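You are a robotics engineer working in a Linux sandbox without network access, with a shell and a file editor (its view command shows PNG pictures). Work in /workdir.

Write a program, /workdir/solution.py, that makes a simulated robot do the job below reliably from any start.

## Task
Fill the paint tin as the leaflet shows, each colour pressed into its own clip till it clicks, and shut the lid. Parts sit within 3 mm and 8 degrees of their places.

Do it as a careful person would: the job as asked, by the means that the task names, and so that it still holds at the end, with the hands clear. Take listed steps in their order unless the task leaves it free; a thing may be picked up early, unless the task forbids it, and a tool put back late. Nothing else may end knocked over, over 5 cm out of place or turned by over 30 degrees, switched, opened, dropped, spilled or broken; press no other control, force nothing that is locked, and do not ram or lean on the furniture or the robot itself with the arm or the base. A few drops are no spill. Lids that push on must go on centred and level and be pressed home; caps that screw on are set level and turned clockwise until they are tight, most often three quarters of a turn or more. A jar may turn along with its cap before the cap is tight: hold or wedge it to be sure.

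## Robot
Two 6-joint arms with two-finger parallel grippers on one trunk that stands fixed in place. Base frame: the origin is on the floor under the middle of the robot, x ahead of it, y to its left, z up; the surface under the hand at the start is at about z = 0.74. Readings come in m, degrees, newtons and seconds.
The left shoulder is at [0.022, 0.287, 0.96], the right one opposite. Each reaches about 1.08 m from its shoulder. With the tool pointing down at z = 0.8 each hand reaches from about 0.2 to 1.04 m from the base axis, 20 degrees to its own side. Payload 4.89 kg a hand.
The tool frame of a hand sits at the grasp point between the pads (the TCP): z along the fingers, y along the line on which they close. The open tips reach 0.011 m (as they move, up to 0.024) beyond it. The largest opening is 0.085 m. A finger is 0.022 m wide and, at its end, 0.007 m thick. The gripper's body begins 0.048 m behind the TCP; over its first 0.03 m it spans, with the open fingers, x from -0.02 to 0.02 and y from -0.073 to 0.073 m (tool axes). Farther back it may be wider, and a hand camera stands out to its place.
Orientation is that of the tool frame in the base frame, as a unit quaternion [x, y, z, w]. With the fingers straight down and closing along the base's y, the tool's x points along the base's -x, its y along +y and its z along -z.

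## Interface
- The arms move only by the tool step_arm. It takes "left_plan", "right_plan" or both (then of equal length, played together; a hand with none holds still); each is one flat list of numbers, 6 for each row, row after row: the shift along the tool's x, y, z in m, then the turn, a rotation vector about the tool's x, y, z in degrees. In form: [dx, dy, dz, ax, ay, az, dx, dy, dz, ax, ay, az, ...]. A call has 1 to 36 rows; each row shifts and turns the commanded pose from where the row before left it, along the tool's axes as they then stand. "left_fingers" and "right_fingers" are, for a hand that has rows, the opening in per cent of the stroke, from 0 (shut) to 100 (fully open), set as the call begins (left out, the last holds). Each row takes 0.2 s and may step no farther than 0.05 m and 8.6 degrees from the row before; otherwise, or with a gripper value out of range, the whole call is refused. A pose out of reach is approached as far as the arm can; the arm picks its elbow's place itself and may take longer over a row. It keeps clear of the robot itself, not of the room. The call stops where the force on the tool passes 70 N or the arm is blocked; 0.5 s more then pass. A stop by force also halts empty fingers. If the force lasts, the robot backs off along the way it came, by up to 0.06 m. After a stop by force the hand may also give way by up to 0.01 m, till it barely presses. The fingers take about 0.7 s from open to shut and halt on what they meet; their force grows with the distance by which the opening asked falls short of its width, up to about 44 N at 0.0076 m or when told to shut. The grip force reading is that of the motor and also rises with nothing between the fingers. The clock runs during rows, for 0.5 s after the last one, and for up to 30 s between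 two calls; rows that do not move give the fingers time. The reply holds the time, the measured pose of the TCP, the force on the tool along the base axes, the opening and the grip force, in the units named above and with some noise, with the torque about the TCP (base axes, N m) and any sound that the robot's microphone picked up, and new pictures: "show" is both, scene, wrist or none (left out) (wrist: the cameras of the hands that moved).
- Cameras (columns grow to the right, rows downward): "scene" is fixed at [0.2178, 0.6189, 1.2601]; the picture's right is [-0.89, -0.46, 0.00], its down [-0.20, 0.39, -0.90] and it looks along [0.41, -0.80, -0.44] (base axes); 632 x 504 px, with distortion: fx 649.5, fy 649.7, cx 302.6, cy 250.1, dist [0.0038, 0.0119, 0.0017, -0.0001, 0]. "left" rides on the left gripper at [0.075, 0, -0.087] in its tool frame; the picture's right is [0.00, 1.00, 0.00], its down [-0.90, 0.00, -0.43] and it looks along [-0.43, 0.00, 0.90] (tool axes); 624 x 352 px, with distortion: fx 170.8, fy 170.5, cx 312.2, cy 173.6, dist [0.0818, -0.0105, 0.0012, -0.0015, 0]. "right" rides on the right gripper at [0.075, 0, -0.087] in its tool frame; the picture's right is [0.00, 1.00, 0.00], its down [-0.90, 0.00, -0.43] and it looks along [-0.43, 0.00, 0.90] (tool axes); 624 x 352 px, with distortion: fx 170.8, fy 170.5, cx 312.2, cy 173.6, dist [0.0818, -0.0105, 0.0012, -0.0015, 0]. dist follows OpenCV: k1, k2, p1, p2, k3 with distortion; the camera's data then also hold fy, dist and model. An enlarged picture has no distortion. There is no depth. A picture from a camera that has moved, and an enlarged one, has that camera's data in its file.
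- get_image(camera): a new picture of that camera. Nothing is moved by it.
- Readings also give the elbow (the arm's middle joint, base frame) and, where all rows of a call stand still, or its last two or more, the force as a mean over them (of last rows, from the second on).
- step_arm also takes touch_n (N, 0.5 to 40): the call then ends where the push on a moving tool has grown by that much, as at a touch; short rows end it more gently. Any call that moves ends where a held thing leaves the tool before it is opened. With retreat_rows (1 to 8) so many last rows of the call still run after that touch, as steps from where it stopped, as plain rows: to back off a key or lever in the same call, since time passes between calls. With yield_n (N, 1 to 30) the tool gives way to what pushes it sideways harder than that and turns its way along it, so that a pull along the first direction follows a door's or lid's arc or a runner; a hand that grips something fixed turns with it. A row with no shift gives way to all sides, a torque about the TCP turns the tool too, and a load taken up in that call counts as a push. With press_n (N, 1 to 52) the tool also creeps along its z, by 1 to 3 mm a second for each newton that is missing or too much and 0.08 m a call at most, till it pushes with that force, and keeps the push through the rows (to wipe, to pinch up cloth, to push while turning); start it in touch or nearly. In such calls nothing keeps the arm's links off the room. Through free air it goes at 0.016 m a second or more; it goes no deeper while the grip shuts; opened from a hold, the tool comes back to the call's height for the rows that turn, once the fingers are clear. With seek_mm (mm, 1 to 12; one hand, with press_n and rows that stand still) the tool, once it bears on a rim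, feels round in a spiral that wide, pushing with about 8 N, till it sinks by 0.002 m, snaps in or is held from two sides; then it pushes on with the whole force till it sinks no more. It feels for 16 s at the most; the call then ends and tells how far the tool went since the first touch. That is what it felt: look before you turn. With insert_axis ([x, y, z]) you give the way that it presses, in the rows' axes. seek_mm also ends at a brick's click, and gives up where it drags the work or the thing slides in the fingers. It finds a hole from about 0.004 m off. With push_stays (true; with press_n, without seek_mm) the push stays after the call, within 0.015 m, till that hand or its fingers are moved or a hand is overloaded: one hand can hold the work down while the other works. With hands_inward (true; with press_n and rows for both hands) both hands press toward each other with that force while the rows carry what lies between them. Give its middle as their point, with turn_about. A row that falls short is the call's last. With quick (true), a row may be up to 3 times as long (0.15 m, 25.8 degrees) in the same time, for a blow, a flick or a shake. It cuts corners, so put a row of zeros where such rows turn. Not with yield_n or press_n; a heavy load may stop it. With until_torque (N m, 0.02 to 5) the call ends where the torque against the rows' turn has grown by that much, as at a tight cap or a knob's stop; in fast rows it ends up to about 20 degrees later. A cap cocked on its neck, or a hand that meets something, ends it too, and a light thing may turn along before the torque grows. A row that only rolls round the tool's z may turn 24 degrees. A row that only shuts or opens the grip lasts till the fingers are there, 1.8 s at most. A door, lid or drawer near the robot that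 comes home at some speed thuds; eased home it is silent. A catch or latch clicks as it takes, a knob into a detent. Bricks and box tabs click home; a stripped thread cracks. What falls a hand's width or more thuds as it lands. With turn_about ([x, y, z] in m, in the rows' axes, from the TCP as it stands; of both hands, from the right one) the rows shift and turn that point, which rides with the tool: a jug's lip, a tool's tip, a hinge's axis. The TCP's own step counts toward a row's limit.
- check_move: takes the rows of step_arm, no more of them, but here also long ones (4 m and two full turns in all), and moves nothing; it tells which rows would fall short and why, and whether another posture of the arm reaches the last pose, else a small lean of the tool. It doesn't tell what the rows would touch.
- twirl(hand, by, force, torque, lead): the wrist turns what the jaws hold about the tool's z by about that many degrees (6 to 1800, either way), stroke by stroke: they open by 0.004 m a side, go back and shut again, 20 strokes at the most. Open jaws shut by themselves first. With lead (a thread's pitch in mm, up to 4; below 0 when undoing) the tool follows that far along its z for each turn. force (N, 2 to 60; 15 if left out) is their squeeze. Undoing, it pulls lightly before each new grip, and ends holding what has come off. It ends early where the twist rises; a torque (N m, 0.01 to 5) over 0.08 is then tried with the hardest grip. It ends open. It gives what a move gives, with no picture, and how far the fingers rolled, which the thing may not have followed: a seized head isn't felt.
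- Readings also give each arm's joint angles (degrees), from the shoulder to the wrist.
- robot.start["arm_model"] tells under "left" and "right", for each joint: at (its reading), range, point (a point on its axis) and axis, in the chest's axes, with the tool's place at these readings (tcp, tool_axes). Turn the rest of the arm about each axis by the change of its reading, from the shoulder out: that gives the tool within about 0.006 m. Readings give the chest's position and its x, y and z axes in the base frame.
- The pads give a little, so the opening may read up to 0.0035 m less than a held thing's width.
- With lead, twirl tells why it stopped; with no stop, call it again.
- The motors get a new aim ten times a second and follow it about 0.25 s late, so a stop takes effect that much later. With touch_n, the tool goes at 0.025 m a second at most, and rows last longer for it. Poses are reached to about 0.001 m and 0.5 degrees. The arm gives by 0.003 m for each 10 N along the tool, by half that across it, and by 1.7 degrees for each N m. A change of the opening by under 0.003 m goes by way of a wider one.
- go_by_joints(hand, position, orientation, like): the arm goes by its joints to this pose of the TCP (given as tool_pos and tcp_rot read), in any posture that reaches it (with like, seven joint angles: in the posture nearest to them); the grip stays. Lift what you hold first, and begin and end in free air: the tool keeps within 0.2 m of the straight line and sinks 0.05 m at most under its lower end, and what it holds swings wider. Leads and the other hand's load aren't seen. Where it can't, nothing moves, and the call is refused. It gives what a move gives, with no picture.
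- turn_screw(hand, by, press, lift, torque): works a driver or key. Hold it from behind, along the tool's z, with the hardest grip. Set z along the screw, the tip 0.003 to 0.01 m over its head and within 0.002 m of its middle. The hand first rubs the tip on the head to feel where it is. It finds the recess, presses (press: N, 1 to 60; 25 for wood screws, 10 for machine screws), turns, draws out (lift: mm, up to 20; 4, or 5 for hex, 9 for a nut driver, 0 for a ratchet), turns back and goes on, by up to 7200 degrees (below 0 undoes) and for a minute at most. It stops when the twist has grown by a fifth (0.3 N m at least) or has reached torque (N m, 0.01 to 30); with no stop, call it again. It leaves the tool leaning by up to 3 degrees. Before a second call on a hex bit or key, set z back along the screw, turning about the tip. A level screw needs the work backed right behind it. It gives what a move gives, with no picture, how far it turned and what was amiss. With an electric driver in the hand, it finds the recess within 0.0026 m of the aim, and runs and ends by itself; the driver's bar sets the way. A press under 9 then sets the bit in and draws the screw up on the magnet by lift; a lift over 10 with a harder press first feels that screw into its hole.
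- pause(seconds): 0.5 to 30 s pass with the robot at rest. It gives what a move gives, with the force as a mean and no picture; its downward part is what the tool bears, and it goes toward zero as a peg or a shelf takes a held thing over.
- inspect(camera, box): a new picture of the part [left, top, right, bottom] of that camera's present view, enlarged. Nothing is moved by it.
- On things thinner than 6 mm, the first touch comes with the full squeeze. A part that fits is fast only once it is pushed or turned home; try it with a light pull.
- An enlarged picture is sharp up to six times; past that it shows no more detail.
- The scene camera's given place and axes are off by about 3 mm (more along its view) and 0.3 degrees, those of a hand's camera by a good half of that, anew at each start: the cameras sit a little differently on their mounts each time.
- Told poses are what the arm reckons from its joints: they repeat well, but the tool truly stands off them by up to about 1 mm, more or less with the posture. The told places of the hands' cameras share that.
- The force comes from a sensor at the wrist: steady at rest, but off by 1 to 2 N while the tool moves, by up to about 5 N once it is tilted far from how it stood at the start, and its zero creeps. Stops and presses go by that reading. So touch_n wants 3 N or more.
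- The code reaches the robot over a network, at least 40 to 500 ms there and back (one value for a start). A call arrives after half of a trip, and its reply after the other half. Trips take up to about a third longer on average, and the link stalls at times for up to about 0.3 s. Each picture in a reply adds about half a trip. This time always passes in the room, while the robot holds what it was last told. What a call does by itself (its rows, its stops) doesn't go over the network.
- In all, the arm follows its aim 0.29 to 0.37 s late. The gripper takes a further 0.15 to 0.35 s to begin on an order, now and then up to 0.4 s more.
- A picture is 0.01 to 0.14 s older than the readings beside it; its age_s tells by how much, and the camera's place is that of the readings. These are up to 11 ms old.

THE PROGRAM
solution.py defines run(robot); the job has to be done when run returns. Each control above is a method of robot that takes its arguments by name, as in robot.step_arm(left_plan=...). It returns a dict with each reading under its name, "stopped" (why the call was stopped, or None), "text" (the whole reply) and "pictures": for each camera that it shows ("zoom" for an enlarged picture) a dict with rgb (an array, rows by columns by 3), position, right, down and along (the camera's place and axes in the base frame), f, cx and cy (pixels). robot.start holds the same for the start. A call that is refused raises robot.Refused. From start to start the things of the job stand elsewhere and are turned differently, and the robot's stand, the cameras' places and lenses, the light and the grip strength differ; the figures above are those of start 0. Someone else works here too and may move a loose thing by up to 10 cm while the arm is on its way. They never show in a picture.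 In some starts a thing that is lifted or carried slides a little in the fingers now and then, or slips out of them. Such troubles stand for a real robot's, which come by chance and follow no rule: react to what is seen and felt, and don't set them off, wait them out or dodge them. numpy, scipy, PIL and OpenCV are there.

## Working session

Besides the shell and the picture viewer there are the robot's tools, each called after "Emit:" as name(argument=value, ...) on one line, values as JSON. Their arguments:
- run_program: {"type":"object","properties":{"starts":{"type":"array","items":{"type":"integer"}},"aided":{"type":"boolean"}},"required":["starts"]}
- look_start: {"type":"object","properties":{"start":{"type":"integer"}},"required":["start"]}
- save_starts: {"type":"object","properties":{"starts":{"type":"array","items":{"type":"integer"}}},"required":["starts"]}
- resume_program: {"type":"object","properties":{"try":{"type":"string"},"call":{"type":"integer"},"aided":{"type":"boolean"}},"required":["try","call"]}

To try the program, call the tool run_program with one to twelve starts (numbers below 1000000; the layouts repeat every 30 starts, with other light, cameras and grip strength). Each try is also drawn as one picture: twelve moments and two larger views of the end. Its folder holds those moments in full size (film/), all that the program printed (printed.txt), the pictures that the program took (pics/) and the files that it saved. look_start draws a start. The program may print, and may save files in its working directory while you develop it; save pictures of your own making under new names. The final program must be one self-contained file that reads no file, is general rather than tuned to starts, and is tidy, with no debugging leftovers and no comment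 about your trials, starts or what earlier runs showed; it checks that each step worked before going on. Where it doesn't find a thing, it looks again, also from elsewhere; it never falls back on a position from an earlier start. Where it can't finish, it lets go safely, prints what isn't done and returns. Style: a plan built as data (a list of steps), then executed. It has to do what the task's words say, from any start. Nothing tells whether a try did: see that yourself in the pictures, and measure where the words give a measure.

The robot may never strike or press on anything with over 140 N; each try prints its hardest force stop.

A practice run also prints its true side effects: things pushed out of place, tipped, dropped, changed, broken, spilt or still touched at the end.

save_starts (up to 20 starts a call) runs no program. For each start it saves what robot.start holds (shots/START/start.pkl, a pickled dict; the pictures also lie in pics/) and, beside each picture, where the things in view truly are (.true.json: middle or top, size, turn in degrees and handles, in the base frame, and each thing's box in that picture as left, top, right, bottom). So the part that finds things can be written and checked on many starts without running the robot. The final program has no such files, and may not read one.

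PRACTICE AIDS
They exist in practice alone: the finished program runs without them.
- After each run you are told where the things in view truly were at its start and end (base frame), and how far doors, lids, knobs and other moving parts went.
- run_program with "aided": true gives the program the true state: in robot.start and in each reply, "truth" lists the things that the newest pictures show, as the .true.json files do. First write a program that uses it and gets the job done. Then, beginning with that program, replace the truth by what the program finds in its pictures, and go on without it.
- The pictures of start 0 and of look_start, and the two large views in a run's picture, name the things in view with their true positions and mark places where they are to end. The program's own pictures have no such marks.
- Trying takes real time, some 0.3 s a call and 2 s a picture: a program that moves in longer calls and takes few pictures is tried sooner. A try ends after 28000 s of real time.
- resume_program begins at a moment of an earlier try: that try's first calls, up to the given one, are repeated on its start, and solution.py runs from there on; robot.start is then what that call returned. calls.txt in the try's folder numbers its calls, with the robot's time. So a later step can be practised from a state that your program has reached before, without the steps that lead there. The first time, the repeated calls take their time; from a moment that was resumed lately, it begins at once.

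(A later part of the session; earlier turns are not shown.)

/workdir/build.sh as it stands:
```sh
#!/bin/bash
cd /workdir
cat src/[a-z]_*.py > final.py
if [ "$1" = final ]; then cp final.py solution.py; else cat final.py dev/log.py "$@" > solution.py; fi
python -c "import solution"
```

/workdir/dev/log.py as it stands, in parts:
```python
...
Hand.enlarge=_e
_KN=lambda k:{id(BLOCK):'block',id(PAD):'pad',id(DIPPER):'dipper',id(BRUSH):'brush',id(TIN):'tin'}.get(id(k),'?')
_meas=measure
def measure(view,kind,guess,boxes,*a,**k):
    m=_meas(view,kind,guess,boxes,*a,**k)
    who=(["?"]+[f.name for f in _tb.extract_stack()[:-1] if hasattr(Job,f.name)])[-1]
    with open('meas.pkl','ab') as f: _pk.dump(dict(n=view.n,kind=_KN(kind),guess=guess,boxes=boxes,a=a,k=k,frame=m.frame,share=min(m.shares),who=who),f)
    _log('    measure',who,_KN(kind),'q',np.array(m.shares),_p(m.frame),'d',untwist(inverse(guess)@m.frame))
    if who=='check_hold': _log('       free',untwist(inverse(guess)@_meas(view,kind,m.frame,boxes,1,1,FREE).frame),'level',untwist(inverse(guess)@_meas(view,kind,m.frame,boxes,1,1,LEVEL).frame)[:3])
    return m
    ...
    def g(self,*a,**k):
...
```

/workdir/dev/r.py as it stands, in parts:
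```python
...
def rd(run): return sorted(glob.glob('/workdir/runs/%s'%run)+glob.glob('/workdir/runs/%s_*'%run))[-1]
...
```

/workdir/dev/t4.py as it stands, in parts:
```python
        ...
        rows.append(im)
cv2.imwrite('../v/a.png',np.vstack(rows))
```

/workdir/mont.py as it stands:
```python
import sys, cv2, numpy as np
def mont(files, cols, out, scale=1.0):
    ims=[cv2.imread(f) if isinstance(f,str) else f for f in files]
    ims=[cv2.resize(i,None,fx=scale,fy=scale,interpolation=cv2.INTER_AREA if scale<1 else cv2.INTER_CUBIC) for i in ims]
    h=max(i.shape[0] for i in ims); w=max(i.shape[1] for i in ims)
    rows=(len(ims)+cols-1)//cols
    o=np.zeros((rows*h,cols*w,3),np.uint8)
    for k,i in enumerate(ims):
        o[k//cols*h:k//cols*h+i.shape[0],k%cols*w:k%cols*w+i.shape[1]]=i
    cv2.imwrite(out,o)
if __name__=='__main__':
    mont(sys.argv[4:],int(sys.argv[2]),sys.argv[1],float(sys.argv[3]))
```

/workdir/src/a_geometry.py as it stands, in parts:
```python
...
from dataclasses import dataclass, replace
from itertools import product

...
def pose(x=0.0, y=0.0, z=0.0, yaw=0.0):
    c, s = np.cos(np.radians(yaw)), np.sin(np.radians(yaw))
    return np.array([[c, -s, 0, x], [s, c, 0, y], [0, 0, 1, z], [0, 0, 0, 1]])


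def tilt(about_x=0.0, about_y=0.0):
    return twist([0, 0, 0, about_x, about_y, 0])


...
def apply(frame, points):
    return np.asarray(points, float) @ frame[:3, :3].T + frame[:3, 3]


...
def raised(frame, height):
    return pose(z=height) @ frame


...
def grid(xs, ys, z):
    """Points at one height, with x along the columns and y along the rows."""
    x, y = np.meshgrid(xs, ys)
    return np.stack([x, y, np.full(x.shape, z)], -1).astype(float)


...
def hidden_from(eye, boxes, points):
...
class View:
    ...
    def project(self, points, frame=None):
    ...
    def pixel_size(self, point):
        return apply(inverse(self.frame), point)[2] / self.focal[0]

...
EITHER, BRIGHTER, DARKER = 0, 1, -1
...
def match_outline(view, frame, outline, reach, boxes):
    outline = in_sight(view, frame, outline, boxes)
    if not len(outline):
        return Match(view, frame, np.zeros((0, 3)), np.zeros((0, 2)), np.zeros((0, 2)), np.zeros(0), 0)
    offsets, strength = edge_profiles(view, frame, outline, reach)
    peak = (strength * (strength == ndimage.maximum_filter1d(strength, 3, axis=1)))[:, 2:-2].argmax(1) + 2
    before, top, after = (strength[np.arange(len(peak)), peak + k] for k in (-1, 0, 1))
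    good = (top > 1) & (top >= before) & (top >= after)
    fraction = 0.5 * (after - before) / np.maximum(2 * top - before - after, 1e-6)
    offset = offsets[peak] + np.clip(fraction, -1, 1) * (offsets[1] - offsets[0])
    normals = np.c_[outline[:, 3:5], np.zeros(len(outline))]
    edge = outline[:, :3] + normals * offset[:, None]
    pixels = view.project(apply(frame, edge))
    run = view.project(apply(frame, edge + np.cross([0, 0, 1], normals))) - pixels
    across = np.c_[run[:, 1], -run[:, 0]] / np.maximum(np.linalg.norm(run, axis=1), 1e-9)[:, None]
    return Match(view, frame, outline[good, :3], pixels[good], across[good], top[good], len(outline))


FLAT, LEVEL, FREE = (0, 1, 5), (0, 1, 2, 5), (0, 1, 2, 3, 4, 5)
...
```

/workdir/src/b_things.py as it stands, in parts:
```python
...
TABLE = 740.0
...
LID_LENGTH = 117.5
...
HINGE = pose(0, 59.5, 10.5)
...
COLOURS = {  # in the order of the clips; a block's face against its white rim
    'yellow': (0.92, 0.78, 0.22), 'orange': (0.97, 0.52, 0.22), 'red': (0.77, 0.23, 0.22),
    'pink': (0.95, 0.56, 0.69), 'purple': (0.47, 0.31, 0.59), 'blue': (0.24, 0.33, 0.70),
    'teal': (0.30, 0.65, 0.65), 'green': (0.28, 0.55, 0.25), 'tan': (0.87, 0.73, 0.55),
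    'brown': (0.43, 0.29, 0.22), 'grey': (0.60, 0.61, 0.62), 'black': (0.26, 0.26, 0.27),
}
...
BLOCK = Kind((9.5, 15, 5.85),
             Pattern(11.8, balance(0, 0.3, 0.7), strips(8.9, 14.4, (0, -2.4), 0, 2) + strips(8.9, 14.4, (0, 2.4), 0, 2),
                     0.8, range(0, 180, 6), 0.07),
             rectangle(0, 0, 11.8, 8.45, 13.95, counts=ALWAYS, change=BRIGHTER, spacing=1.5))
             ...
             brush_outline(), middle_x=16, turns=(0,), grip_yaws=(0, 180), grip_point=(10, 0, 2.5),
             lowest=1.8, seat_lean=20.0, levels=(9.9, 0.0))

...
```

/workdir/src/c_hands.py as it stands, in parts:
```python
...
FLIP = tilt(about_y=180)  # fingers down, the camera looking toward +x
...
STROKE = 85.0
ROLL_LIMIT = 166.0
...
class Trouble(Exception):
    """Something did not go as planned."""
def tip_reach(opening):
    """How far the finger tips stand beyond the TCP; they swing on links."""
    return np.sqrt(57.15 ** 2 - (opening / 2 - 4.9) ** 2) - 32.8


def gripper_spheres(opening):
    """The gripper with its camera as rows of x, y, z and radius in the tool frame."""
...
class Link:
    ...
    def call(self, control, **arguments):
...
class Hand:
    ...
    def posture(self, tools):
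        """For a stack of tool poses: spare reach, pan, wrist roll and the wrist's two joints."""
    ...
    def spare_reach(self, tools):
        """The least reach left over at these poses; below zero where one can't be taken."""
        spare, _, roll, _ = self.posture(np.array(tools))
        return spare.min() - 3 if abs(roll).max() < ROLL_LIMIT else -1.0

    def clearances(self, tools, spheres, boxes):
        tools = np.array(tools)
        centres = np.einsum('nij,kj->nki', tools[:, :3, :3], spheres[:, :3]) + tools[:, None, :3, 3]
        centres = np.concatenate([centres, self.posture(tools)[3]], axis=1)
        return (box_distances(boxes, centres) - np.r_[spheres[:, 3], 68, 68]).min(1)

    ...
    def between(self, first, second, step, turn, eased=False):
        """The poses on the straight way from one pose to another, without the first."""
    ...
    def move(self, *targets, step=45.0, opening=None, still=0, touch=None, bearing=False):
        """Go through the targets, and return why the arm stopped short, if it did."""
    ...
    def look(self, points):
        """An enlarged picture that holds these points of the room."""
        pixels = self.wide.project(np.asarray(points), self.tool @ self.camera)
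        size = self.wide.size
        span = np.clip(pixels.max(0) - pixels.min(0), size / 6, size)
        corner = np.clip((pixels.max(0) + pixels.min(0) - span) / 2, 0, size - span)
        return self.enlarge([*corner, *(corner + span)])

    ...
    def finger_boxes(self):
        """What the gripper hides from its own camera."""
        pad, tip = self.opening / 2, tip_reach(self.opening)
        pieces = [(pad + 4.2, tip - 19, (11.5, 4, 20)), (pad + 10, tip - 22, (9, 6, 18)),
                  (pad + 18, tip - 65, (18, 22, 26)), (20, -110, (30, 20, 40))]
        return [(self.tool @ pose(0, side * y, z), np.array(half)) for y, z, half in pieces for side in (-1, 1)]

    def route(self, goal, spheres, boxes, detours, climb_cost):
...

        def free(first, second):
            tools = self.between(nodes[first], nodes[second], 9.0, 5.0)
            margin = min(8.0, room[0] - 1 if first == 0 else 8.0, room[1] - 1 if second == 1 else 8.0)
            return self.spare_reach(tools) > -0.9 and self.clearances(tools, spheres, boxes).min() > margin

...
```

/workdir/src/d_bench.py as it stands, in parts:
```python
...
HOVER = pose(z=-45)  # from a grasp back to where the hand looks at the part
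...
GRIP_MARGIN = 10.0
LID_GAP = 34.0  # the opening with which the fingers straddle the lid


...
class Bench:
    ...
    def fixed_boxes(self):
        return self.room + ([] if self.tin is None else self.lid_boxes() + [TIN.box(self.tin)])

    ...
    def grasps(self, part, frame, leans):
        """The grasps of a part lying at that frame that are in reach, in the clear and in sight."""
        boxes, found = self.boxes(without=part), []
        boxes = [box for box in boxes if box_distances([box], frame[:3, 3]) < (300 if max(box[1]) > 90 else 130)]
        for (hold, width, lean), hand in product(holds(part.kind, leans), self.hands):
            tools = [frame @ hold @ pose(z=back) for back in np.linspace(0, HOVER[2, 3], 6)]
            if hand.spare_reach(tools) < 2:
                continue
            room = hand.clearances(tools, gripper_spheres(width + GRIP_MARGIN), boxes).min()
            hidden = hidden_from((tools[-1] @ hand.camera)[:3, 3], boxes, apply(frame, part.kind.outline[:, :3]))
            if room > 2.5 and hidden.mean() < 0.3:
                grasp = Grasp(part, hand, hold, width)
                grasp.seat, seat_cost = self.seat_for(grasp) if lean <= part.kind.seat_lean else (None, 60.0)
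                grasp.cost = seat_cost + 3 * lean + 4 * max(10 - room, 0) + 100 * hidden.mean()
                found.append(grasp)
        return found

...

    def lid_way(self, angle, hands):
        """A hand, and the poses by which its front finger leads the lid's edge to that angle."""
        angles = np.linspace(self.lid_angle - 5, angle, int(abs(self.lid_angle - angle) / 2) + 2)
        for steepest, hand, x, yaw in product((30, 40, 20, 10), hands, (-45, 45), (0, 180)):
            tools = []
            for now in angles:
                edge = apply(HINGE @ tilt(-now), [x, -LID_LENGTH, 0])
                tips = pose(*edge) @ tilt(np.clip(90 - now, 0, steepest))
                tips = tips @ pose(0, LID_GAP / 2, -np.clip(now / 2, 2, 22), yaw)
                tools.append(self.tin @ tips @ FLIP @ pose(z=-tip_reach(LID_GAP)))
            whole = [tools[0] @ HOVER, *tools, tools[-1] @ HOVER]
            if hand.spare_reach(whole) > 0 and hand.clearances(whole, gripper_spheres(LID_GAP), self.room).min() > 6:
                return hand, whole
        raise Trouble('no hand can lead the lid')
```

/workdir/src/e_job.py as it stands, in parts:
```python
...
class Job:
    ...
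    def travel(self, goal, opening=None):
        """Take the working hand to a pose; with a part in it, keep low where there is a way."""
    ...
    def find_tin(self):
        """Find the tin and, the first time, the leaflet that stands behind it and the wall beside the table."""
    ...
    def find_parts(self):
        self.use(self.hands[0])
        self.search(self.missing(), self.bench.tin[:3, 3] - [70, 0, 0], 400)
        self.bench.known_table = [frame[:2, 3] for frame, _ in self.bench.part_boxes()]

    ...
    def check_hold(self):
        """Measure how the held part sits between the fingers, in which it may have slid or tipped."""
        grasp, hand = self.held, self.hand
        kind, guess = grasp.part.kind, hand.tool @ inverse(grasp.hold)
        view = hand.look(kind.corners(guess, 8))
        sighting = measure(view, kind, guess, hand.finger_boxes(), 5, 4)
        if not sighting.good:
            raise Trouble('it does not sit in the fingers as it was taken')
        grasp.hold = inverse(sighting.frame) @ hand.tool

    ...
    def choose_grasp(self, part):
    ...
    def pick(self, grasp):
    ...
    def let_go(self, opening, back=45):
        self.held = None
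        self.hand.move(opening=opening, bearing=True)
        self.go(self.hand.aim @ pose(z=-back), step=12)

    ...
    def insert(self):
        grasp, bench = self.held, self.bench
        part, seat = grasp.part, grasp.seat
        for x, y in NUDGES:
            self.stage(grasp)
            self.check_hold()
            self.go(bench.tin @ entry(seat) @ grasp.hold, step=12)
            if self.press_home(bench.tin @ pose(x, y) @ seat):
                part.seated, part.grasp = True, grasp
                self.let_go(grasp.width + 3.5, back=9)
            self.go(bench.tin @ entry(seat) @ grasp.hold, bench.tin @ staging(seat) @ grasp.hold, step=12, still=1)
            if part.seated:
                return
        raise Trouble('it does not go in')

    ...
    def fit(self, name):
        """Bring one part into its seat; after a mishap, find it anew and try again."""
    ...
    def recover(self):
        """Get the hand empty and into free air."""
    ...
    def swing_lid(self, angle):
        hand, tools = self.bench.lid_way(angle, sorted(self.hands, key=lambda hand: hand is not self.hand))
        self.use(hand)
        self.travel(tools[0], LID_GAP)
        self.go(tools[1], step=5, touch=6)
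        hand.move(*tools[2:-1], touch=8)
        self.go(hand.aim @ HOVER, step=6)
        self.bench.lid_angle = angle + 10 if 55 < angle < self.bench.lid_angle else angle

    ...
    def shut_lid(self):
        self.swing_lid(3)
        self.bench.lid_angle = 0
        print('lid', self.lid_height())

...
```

```bash
cd /workdir && cat > dev/ed.py <<'E'
class Ed:
    def __init__(s,n):
        import glob; s.f=glob.glob('/workdir/src/%s_*.py'%n)[0] if len(n)==1 else n; s.s=open(s.f).read()
    def rep(s,a,b):
        assert s.s.count(a)>=1,a
        s.s=s.s.replace(a,b); s.w(); return s
    def sub(s,a,b,new):
        i=s.s.index(a); j=s.s.index(b,i) if b else len(s.s); s.s=s.s[:i]+new+s.s[j:]; s.w(); return s
    def w(s): open(s.f,'w').write(s.s)
E
cd dev; python - <<'E'
from ed import Ed
a=Ed('a')
a.rep("""    peak = (strength * (strength == ndimage.maximum_filter1d(strength, 3, axis=1)))[:, 2:-2].argmax(1) + 2
""","""    peaks = (strength * (strength == ndimage.maximum_filter1d(strength, 3, axis=1)))[:, 2:-2]
    enough = np.where(outline[:, 7] == EITHER, np.inf, np.maximum(0.3 * peaks.max(1), 2))
    peak = np.minimum(peaks, enough[:, None]).argmax(1) + 2  # of a known change, the innermost clear one
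""")
c=Ed('c')
c.rep("return spare.min() - 3 if abs(roll).max() < ROLL_LIMIT else -1.0","return min(spare.min() - 3, 10 * (ROLL_LIMIT - abs(roll).max()))")
c.sub("        def free(first, second):",None,'''        @cache
        def gap(first, second):
            tools = self.between(nodes[first], nodes[second], 9.0, 5.0)
            spare, _, roll, _ = self.posture(tools)
            if spare.min() < 0 or abs(roll).max() > ROLL_LIMIT + 5:
                return -np.inf
            least = self.clearances(tools, spheres, boxes).min()
            at_ends = min(room[0] if first == 0 else np.inf, room[1] if second == 1 else np.inf)
            return np.inf if least > at_ends - 1 else least

        for margin in (8, 4, 1):
            queue, reached = [(0.0, 0.0, [0])], set(np.flatnonzero(room[2:] < margin) + 2)
            while queue:
                _, cost, path = heapq.heappop(queue)
                if path[-1] in reached or (len(path) > 1 and gap(*path[-2:]) < margin):
                    continue
                if path[-1] == 1:
                    return [nodes[index] for index in path[1:]]
                reached.add(path[-1])
                for index in set(range(len(nodes))) - reached:
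                    further = cost + costs[path[-1], index]
                    heapq.heappush(queue, (further + lengths[index, 1], further, path + [index]))
        raise Trouble(f'the {self.name} hand finds no free way')
''')
a.rep("from itertools","from functools import cache\nfrom itertools")
d=Ed('d')
d.rep("LID_GAP = 34.0  # the opening with which the fingers straddle the lid\n","LID_HOLDS = [(44, 30), (36, 40), (60, 20)]  # openings with which the fingers straddle the lid, and their leans\n")
d.sub("    def lid_way(",None,'''    def close_viewpoints(self, hand, centre):
        """Four free poses, turned alike and wide apart, from which a hand's camera sees a place."""
        boxes, options = self.fixed_boxes(), [(0, [])]
        around = centre + grid((-30, 0, 30), (-30, 0, 30), 0).reshape(-1, 3)
        for yaw in (0, 90, 270, 180):
            tools = [pose(*centre[:2], TABLE + z, yaw) @ pose(x, y) @ FLIP
                     for z, x, y in product((150, 220), (5, 50, 95), range(-140, 141, 70))]
            tools = [tool for tool, room in zip(tools, hand.clearances(tools, gripper_spheres(STROKE), boxes))
                     if room > 12 and hand.spare_reach([tool]) > 5]
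            if len(tools) < 4:
                continue
            eyes = np.array([(tool @ hand.camera)[:3, 3] for tool in tools])
            hidden = np.array([hidden_from(eye, boxes, around).mean() for eye in eyes])
            slopes = (eyes - centre)[:, :2] / (eyes - centre)[:, 2:]
            fours = np.array(list(combinations(range(len(tools)), 4)))
            spread = np.linalg.norm(slopes[fours][:, None] - slopes[fours][:, :, None], axis=3) ** 0.5
            merits = spread.mean((1, 2)) - hidden[fours].mean(1)
            options.append((merits.max(), [tools[index] for index in fours[merits.argmax()]]))
        return max(options, key=lambda option: round(option[0], 3))[1]

    def lid_way(self, angle, hands):
        """A hand, its opening, and the poses by which its front finger leads the lid's edge to that angle."""
        roots = np.sqrt([self.lid_angle - 1, angle + 4])
        angles = np.linspace(*roots, int(np.ptp(roots) / 0.13) + 2) ** 2 - 4  # ever slower toward shut
        for (gap, steepest), hand, x, yaw in product(LID_HOLDS, hands, (-45, 45), (0, 180)):
            tools = []
            for now in angles:
                edge = apply(HINGE @ tilt(-now), [x, -LID_LENGTH, 0])
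                depth = min(22, now / 2 + 5, (edge[2] - HINGE[2, 3]) * np.cos(np.radians(steepest)) - 0.6)
                tips = pose(*edge) @ tilt(np.clip(90 - now, 0, steepest)) @ pose(0, gap / 2, -depth, yaw)
                tools.append(self.tin @ tips @ FLIP @ pose(z=-tip_reach(gap)))
            whole = [tools[0] @ HOVER, *tools, tools[-1] @ HOVER]
            if hand.spare_reach(whole) > 0 and hand.clearances(whole, gripper_spheres(gap), self.room).min() > 6:
                return hand, gap, whole
        raise Trouble('no hand can lead the lid')
''')
d.rep("for back in np.linspace(0, HOVER[2, 3], 6)]","for back in np.linspace(0, 2 * HOVER[2, 3], 11)]")
d.rep("hidden_from((tools[-1] @ hand.camera)","hidden_from((tools[0] @ HOVER @ hand.camera)")
a.rep("from itertools import product","from itertools import combinations, product")
e=Ed('e')
e.rep("hand, tools = self.bench.lid_way(","hand, gap, tools = self.bench.lid_way(").rep("self.travel(tools[0], LID_GAP)","self.travel(tools[0], gap)")
e.rep("angle + 10 if 55","angle + (gap - 14) / 2 if 55").rep("self.swing_lid(3)","self.swing_lid(-1.5)")
e.rep("""        sighting = measure(view, kind, guess, hand.finger_boxes(), 5, 4)
""","""        fingers = hand.finger_boxes()
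        sighting = measure(view, kind, guess, fingers, 5, 4)
        if kind is BLOCK or not sighting.good:
            slid = max((measure(view, kind, guess @ pose(z=z), fingers, 5, 4, LEVEL) for z in (0, -2, -4, 2)),
                       key=lambda other: sum(other.shares))
            if not sighting.good or abs(slid.frame[2, 3] - guess[2, 3]) > 1.3:
                sighting = slid
""")
e.rep("""                self.let_go(grasp.width + 3.5, back=9)""","""                if part.kind is BLOCK:
                    self.hand.move(raised(self.hand.aim, -1.0), bearing=True)
                self.let_go(grasp.width + 3.5, back=10)""")
Ed('b').rep("lowest=1.8","lowest=2.8")
Ed('/workdir/dev/log.py').rep(".get(id(k),'?')",".get(id(k),'tin')")
E
cat > e6.py <<'E'


def run(robot):
    job=Job(robot); job.find_tin(); job.find_parts(); b=job.bench
    rng=np.random.default_rng(int(abs(b.tin[0,3]*100)))
    names=list(b.parts); rng.shuffle(names)
    seat=[n for n in COLOURS if n in [m for m in names if m in COLOURS][:5]]
    for n in seat: job.fit(n)
    spots=[(-70,25),(-60,-35),(-10,-10),(30,35),(70,-20),(25,-55),None,None,None,None]; rng.shuffle(spots)
    out=[]
    for n,sp in zip([n for n in names if n not in seat],spots):
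        part=b.parts[n]
        try:
            if part.frame is None: continue
            f0=part.frame; g=job.choose_grasp(part); job.pick(g); h=job.hand
            p=f0[:3,3] if sp is None else apply(b.tin,[*(np.array(sp)+rng.uniform(-8,8,2)),0])
            for _ in range(60):
                t=pose(p[0],p[1],TABLE+38,rng.uniform(0,360))@tilt(*rng.uniform(-1,1,2)*((35,60) if sp is None else (5,5)))@g.hold
                if h.spare_reach([t])>5 and h.clearances([t],gripper_spheres(45),b.boxes())[0]>6: break
            job.travel(t); job.held=None; h.move(opening=g.width+12,still=3)
            c=np.r_[p[:2]+rng.uniform(-20,20,2),TABLE+15]; ns=[]
            for t in b.close_viewpoints(h,c):
                job.travel(t,STROKE); ns.append(h.look(c+grid((-75,75),(-75,75),0).reshape(-1,3)).n)
            r=job.link.call('get_image',camera=h.name)
            out.append(dict(name=n,centre=c,views=ns,tin=b.tin,seated=[q.name for q in b.parts.values() if q.seated],frames={q.name:q.frame for q in b.parts.values()},room=b.room,rest=b.brush_rest,truth=r.get('truth'),hand=h.name))
            _pk.dump(out,open('drops.pkl','wb'))
        except Trouble as e:
            print(n,e)
            try: job.recover()
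            except Trouble: pass
E
cd ..; ./build.sh dev/e6.py
```

```text
(no output)
```

Emit:
run_program(starts=[12,13,17,22], aided=true)

```text
start 12: the program ran to its end; ended at 575 s after 313 calls; force stops 0; side effects: none; picture: runs/016_start12/film.png
truly, at the start (base frame, m): paint tin middle [0.726, -0.098, 0.747], turned -98.0 degrees; travel brush middle [0.607, -0.128, 0.754], turned -83.0 degrees; dabbing pad middle [0.83, 0.148, 0.747], turned -99.0 degrees; water dipper middle [0.518, -0.177, 0.747], turned 150.0 degrees; watercolour block middle [0.681, -0.371, 0.746], turned 133.0 degrees; watercolour block middle [0.763, 0.062, 0.746], turned -83.0 degrees; watercolour block middle [0.531, -0.281, 0.746], turned 170.0 degrees; watercolour block middle [0.704, 0.219, 0.746], turned -5.0 degrees; watercolour block middle [0.638, -0.27, 0.746], turned -138.0 degrees; watercolour block middle [0.519, -0.12, 0.746], turned -160.0 degrees; watercolour block middle [0.695, 0.056, 0.746], turned 2.0 degrees; watercolour block middle [0.663, -0.325, 0.746], turned -78.0 degrees; watercolour block middle [0.562, 0.037, 0.746], turned 120.0 degrees; watercolour block middle [0.756, -0.266, 0.746], turned -172.0 degrees; watercolour block middle [0.824, 0.067, 0.746], turned -12.0 degrees; watercolour block middle [0.689, -0.242, 0.746], turned -156.0 degrees
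truly, at the end (base frame, m): paint tin middle [0.726, -0.097, 0.747], turned -99.0 degrees; travel brush middle [0.695, -0.137, 0.754], turned 140.0 degrees; dabbing pad middle [0.645, -0.123, 0.753], turned -58.0 degrees; water dipper middle [0.703, -0.037, 0.755], turned -150.0 degrees; watercolour block middle [0.77, -0.029, 0.752], turned -99.0 degrees; watercolour block middle [0.744, -0.112, 0.758], turned 171.0 degrees; watercolour block middle [0.51, -0.282, 0.749], turned -30.0 degrees; watercolour block middle [0.76, -0.095, 0.752], turned 81.0 degrees; watercolour block middle [0.659, -0.257, 0.746], turned 53.0 degrees; watercolour block middle [0.753, -0.139, 0.752], turned 82.0 degrees; watercolour block middle [0.694, 0.059, 0.746], turned 10.0 degrees; watercolour block middle [0.699, -0.161, 0.755], turned 50.0 degrees; watercolour block middle [0.565, 0.042, 0.746], turned 62.0 degrees; watercolour block middle [0.694, -0.085, 0.752], turned -99.0 degrees; watercolour block middle [0.691, -0.107, 0.752], turned 81.0 degrees; watercolour block middle [0.724, -0.302, 0.746], turned -151.0 degrees
green the right hand was stopped: stopped in row 23 (right hand): the held thing left the tool; the commanded pose is now the measured one
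black the black is not where it was

start 13: the program ran to its end; ended at 581 s after 321 calls; force stops 0; side effects: none; picture: runs/016_start13/film.png
truly, at the start (base frame, m): paint tin middle [0.694, -0.134, 0.747], turned -82.0 degrees; travel brush middle [0.578, -0.118, 0.754], turned -100.0 degrees; dabbing pad middle [0.552, 0.091, 0.747], turned -50.0 degrees; water dipper middle [0.542, -0.282, 0.747], turned 57.0 degrees; watercolour block middle [0.461, -0.039, 0.746], turned -29.0 degrees; watercolour block middle [0.613, 0.195, 0.746], turned -179.0 degrees; watercolour block middle [0.415, -0.261, 0.746], turned 167.0 degrees; watercolour block middle [0.573, -0.023, 0.746], turned -80.0 degrees; watercolour block middle [0.652, -0.306, 0.746], turned -111.0 degrees; watercolour block middle [0.572, -0.345, 0.746], turned -79.0 degrees; watercolour block middle [0.634, 0.027, 0.746], turned 71.0 degrees; watercolour block middle [0.491, -0.194, 0.746], turned -7.0 degrees; watercolour block middle [0.405, 0.033, 0.746], turned -154.0 degrees; watercolour block middle [0.819, -0.274, 0.746], turned 78.0 degrees; watercolour block middle [0.449, -0.085, 0.746], turned -86.0 degrees; watercolour block middle [0.8, -0.318, 0.746], turned -118.0 degrees
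truly, at the end (base frame, m): paint tin middle [0.693, -0.136, 0.747], turned -82.0 degrees; travel brush middle [0.625, -0.036, 0.745], turned 64.0 degrees; dabbing pad middle [0.55, 0.075, 0.747], turned -50.0 degrees; water dipper middle [0.634, -0.174, 0.755], turned 22.0 degrees; watercolour block middle [0.712, -0.048, 0.756], turned -80.0 degrees; watercolour block middle [0.719, -0.08, 0.752], turned -82.0 degrees; watercolour block middle [0.382, -0.248, 0.749], turned 169.0 degrees; watercolour block middle [0.725, -0.125, 0.752], turned -83.0 degrees; watercolour block middle [0.728, -0.147, 0.752], turned -83.0 degrees; watercolour block middle [0.737, -0.176, 0.755], turned -164.0 degrees; watercolour block middle [0.631, 0.025, 0.746], turned 31.0 degrees; watercolour block middle [0.502, -0.185, 0.746], turned -3.0 degrees; watercolour block middle [0.656, -0.111, 0.752], turned -82.0 degrees; watercolour block middle [0.686, -0.203, 0.755], turned -48.0 degrees; watercolour block middle [0.408, -0.023, 0.746], turned 52.0 degrees; watercolour block middle [0.665, -0.178, 0.752], turned 98.0 degrees
pad it does not sit in the fingers as it was taken
grey the right hand was stopped: stopped in row 28 (right hand): the held thing left the tool; the commanded pose is now the measured one

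start 17: the program ran to its end; ended at 581 s after 341 calls; force stops 0; side effects: none; picture: runs/016_start17/film.png
truly, at the start (base frame, m): paint tin middle [0.71, -0.141, 0.747], turned -178.0 degrees; travel brush middle [0.546, -0.241, 0.754], turned -100.0 degrees; dabbing pad middle [0.75, -0.047, 0.747], turned 105.0 degrees; water dipper middle [0.739, -0.435, 0.747], turned 134.0 degrees; watercolour block middle [0.804, -0.374, 0.746], turned -149.0 degrees; watercolour block middle [0.621, 0.013, 0.746], turned -151.0 degrees; watercolour block middle [0.481, -0.2, 0.746], turned -50.0 degrees; watercolour block middle [0.385, -0.081, 0.746], turned -97.0 degrees; watercolour block middle [0.613, 0.103, 0.746], turned -7.0 degrees; watercolour block middle [0.556, -0.138, 0.746], turned -91.0 degrees; watercolour block middle [0.484, 0.005, 0.746], turned 51.0 degrees; watercolour block middle [0.483, -0.058, 0.746], turned 83.0 degrees; watercolour block middle [0.669, 0.056, 0.746], turned 18.0 degrees; watercolour block middle [0.681, -0.331, 0.746], turned 10.0 degrees; watercolour block middle [0.681, 0.006, 0.746], turned -152.0 degrees; watercolour block middle [0.555, -0.464, 0.746], turned 74.0 degrees
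truly, at the end (base frame, m): paint tin middle [0.708, -0.141, 0.747], turned -178.0 degrees; travel brush middle [0.758, -0.056, 0.745], turned 160.0 degrees; dabbing pad middle [0.755, -0.036, 0.747], turned -110.0 degrees; water dipper middle [0.781, -0.159, 0.765], turned -12.0 degrees; watercolour block middle [0.783, -0.171, 0.752], turned -178.0 degrees; watercolour block middle [0.76, -0.172, 0.752], turned -178.0 degrees; watercolour block middle [0.669, -0.17, 0.76], turned 90.0 degrees; watercolour block middle [0.388, -0.074, 0.746], turned -18.0 degrees; watercolour block middle [0.693, -0.175, 0.752], turned 2.0 degrees; watercolour block middle [0.548, -0.134, 0.746], turned -163.0 degrees; watercolour block middle [0.78, -0.105, 0.752], turned 2.0 degrees; watercolour block middle [0.5, -0.034, 0.746], turned -160.0 degrees; watercolour block middle [0.735, -0.107, 0.752], turned 2.0 degrees; watercolour block middle [0.639, -0.117, 0.754], turned -118.0 degrees; watercolour block middle [0.684, -0.094, 0.756], turned -98.0 degrees; watercolour block middle [0.698, -0.142, 0.757], turned -26.0 degrees

start 22: the program ran to its end; ended at 718 s after 347 calls; force stops 0; side effects: none; picture: runs/016_start22/film.png
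truly, at the start (base frame, m): paint tin middle [0.63, -0.089, 0.747], turned -95.0 degrees; travel brush middle [0.52, -0.076, 0.754], turned -74.0 degrees; dabbing pad middle [0.44, -0.015, 0.747], turned -142.0 degrees; water dipper middle [0.702, -0.301, 0.747], turned 117.0 degrees; watercolour block middle [0.532, -0.297, 0.746], turned 98.0 degrees; watercolour block middle [0.502, 0.048, 0.746], turned 44.0 degrees; watercolour block middle [0.594, -0.258, 0.746], turned -38.0 degrees; watercolour block middle [0.623, 0.175, 0.746], turned -95.0 degrees; watercolour block middle [0.474, -0.248, 0.746], turned 157.0 degrees; watercolour block middle [0.423, -0.241, 0.746], turned 20.0 degrees; watercolour block middle [0.69, 0.133, 0.746], turned -71.0 degrees; watercolour block middle [0.525, -0.2, 0.746], turned 149.0 degrees; watercolour block middle [0.652, -0.228, 0.746], turned -20.0 degrees; watercolour block middle [0.571, -0.365, 0.746], turned -30.0 degrees; watercolour block middle [0.594, 0.07, 0.746], turned 1.0 degrees; watercolour block middle [0.357, -0.246, 0.746], turned 118.0 degrees
truly, at the end (base frame, m): paint tin middle [0.631, -0.089, 0.747], turned -96.0 degrees; travel brush middle [0.517, -0.07, 0.754], turned -76.0 degrees; dabbing pad middle [0.441, -0.015, 0.747], turned 162.0 degrees; water dipper middle [0.547, -0.109, 0.751], turned -66.0 degrees; watercolour block middle [0.671, -0.018, 0.752], turned -96.0 degrees; watercolour block middle [0.669, -0.041, 0.752], turned 84.0 degrees; watercolour block middle [0.58, -0.219, 0.746], turned 117.0 degrees; watercolour block middle [0.665, -0.085, 0.752], turned -96.0 degrees; watercolour block middle [0.632, -0.03, 0.758], turned -158.0 degrees; watercolour block middle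 [0.598, -0.019, 0.755], turned 155.0 degrees; watercolour block middle [0.61, -0.162, 0.755], turned 98.0 degrees; watercolour block middle [0.658, -0.125, 0.758], turned 84.0 degrees; watercolour block middle [0.65, -0.27, 0.746], turned 83.0 degrees; watercolour block middle [0.599, -0.079, 0.752], turned 84.0 degrees; watercolour block middle [0.629, -0.089, 0.76], turned -103.0 degrees; watercolour block middle [0.595, -0.123, 0.752], turned 85.0 degrees
yellow: the yellow is not where it was
```

```bash
cd /workdir/dev; grep -c "pop" ../runs/016_start*/log.txt; grep -c "home False" ../runs/016_start*/log.txt; cat > dr.py <<'E'
from r import *
def drops():
    out=[]
    for s in (12,13,17,22):
        run='016_start%d'%s
        for d in pickle.load(open(rd(run)+'/drops.pkl','rb')):
            d['run']=run; out.append(d)
    return out
def tr(d):
    T=d['truth']; 
    if isinstance(T,dict): T=T.get('things',T)
    return T
if __name__=='__main__':
    D=drops(); print(len(D),[(d['name'],len(d['views'])) for d in D]); print(str(D[0]['truth'])[:700])
E
python dr.py
```

```text
../runs/016_start12/log.txt:1
../runs/016_start13/log.txt:0
../runs/016_start17/log.txt:0
../runs/016_start22/log.txt:0
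../runs/016_start12/log.txt:0
../runs/016_start13/log.txt:0
../runs/016_start17/log.txt:0
../runs/016_start22/log.txt:1
36 [('pad', 4), ('dipper', 4), ('red', 4), ('purple', 4), ('brush', 4), ('teal', 4), ('tan', 4), ('orange', 4), ('brush', 4), ('brown', 4), ('green', 4), ('dipper', 4), ('teal', 4), ('blue', 4), ('red', 4), ('yellow', 4), ('pad', 4), ('brown', 4), ('dipper', 4), ('pink', 4), ('red', 4), ('green', 4), ('brush', 4), ('black', 4), ('blue', 4), ('grey', 4), ('dipper', 4), ('pad', 4), ('teal', 4), ('red', 4), ('tan', 4), ('green', 4), ('blue', 4), ('grey', 4), ('purple', 4), ('brush', 4)]
[{'name': 'paint tin', 'centre': [0.726, -0.097, 0.747], 'size': [0.188, 0.116, 0.014], 'yaw': -99.0, 'tilt': 0, 'foot_top_z': [0.74, 0.754]}, {'name': 'travel brush', 'centre': [0.607, -0.128, 0.754], 'size': [0.12, 0.009, 0.009], 'yaw': -83.0, 'tilt': 7, 'foot_top_z': [0.749, 0.759]}, {'name': 'dabbing pad', 'centre': [0.646, -0.124, 0.753], 'size': [0.026, 0.034, 0.014], 'yaw': 0.0, 'tilt': 90, 'foot_top_z': [0.74, 0.766]}, {'name': 'water dipper', 'centre': [0.518, -0.177, 0.747], 'size': [0.028, 0.028, 0.015], 'yaw': 150.0, 'tilt': 0, 'foot_top_z': [0.74, 0.755]}, {'name': 'watercolour block', 'centre': [0.77, -0.029, 0.752], 'size': [0.019, 0.03, 0.012], 'yaw': -99.0, 'tilt': 0, 'foot_
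```

```bash
cd /workdir/dev && cat >> dr.py <<'E'
NM=dict(pad='dabbing pad',dipper='water dipper',brush='travel brush')
def target(d):
    c=[t for t in d['truth'] if t['name']==NM.get(d['name'],'watercolour block')]
    if d['name'] in NM: return c[0] if c else None
    return c[list(COLOURS).index(d['name'])] if len(c)==12 else min(c,key=lambda t:np.linalg.norm(np.array(t['centre'])*1000-d['centre']))
def crop(v,c,r,size=200):
    p=v.project(c); h=r/v.pixel_size(c); k=size/(2*h)
    Mx=np.array([[k,0,-(p[0]-h)*k],[0,k,-(p[1]-h)*k]])
    return cv2.warpAffine(np.ascontiguousarray(v.rgb[:,:,::-1]).astype(np.uint8),Mx,(size,size),flags=cv2.INTER_CUBIC),Mx
E
sed -i 's/^if __name__==.__main__.:/if 0:/' dr.py; python - <<'E'
from dr import *
ims=[]
for i,d in enumerate(drops()):
    t=target(d); c=np.array(t['centre'])*1000
    v=V(d['run'],d['views'][1]); im,_=crop(v,c,70 if d['name']=='brush' else 32,160)
    cv2.putText(im,'%d %s %d'%(i,d['name'],t['tilt']),(2,12),0,0.45,(0,255,255),1); ims.append(im)
print(v.size,v.pixel_size(c))
cv2.imwrite('../v/a.png',np.vstack([np.hstack(ims[i:i+9]) for i in range(0,36,9)]))
E
```

```text
[624 350] 0.4415580788983463
```

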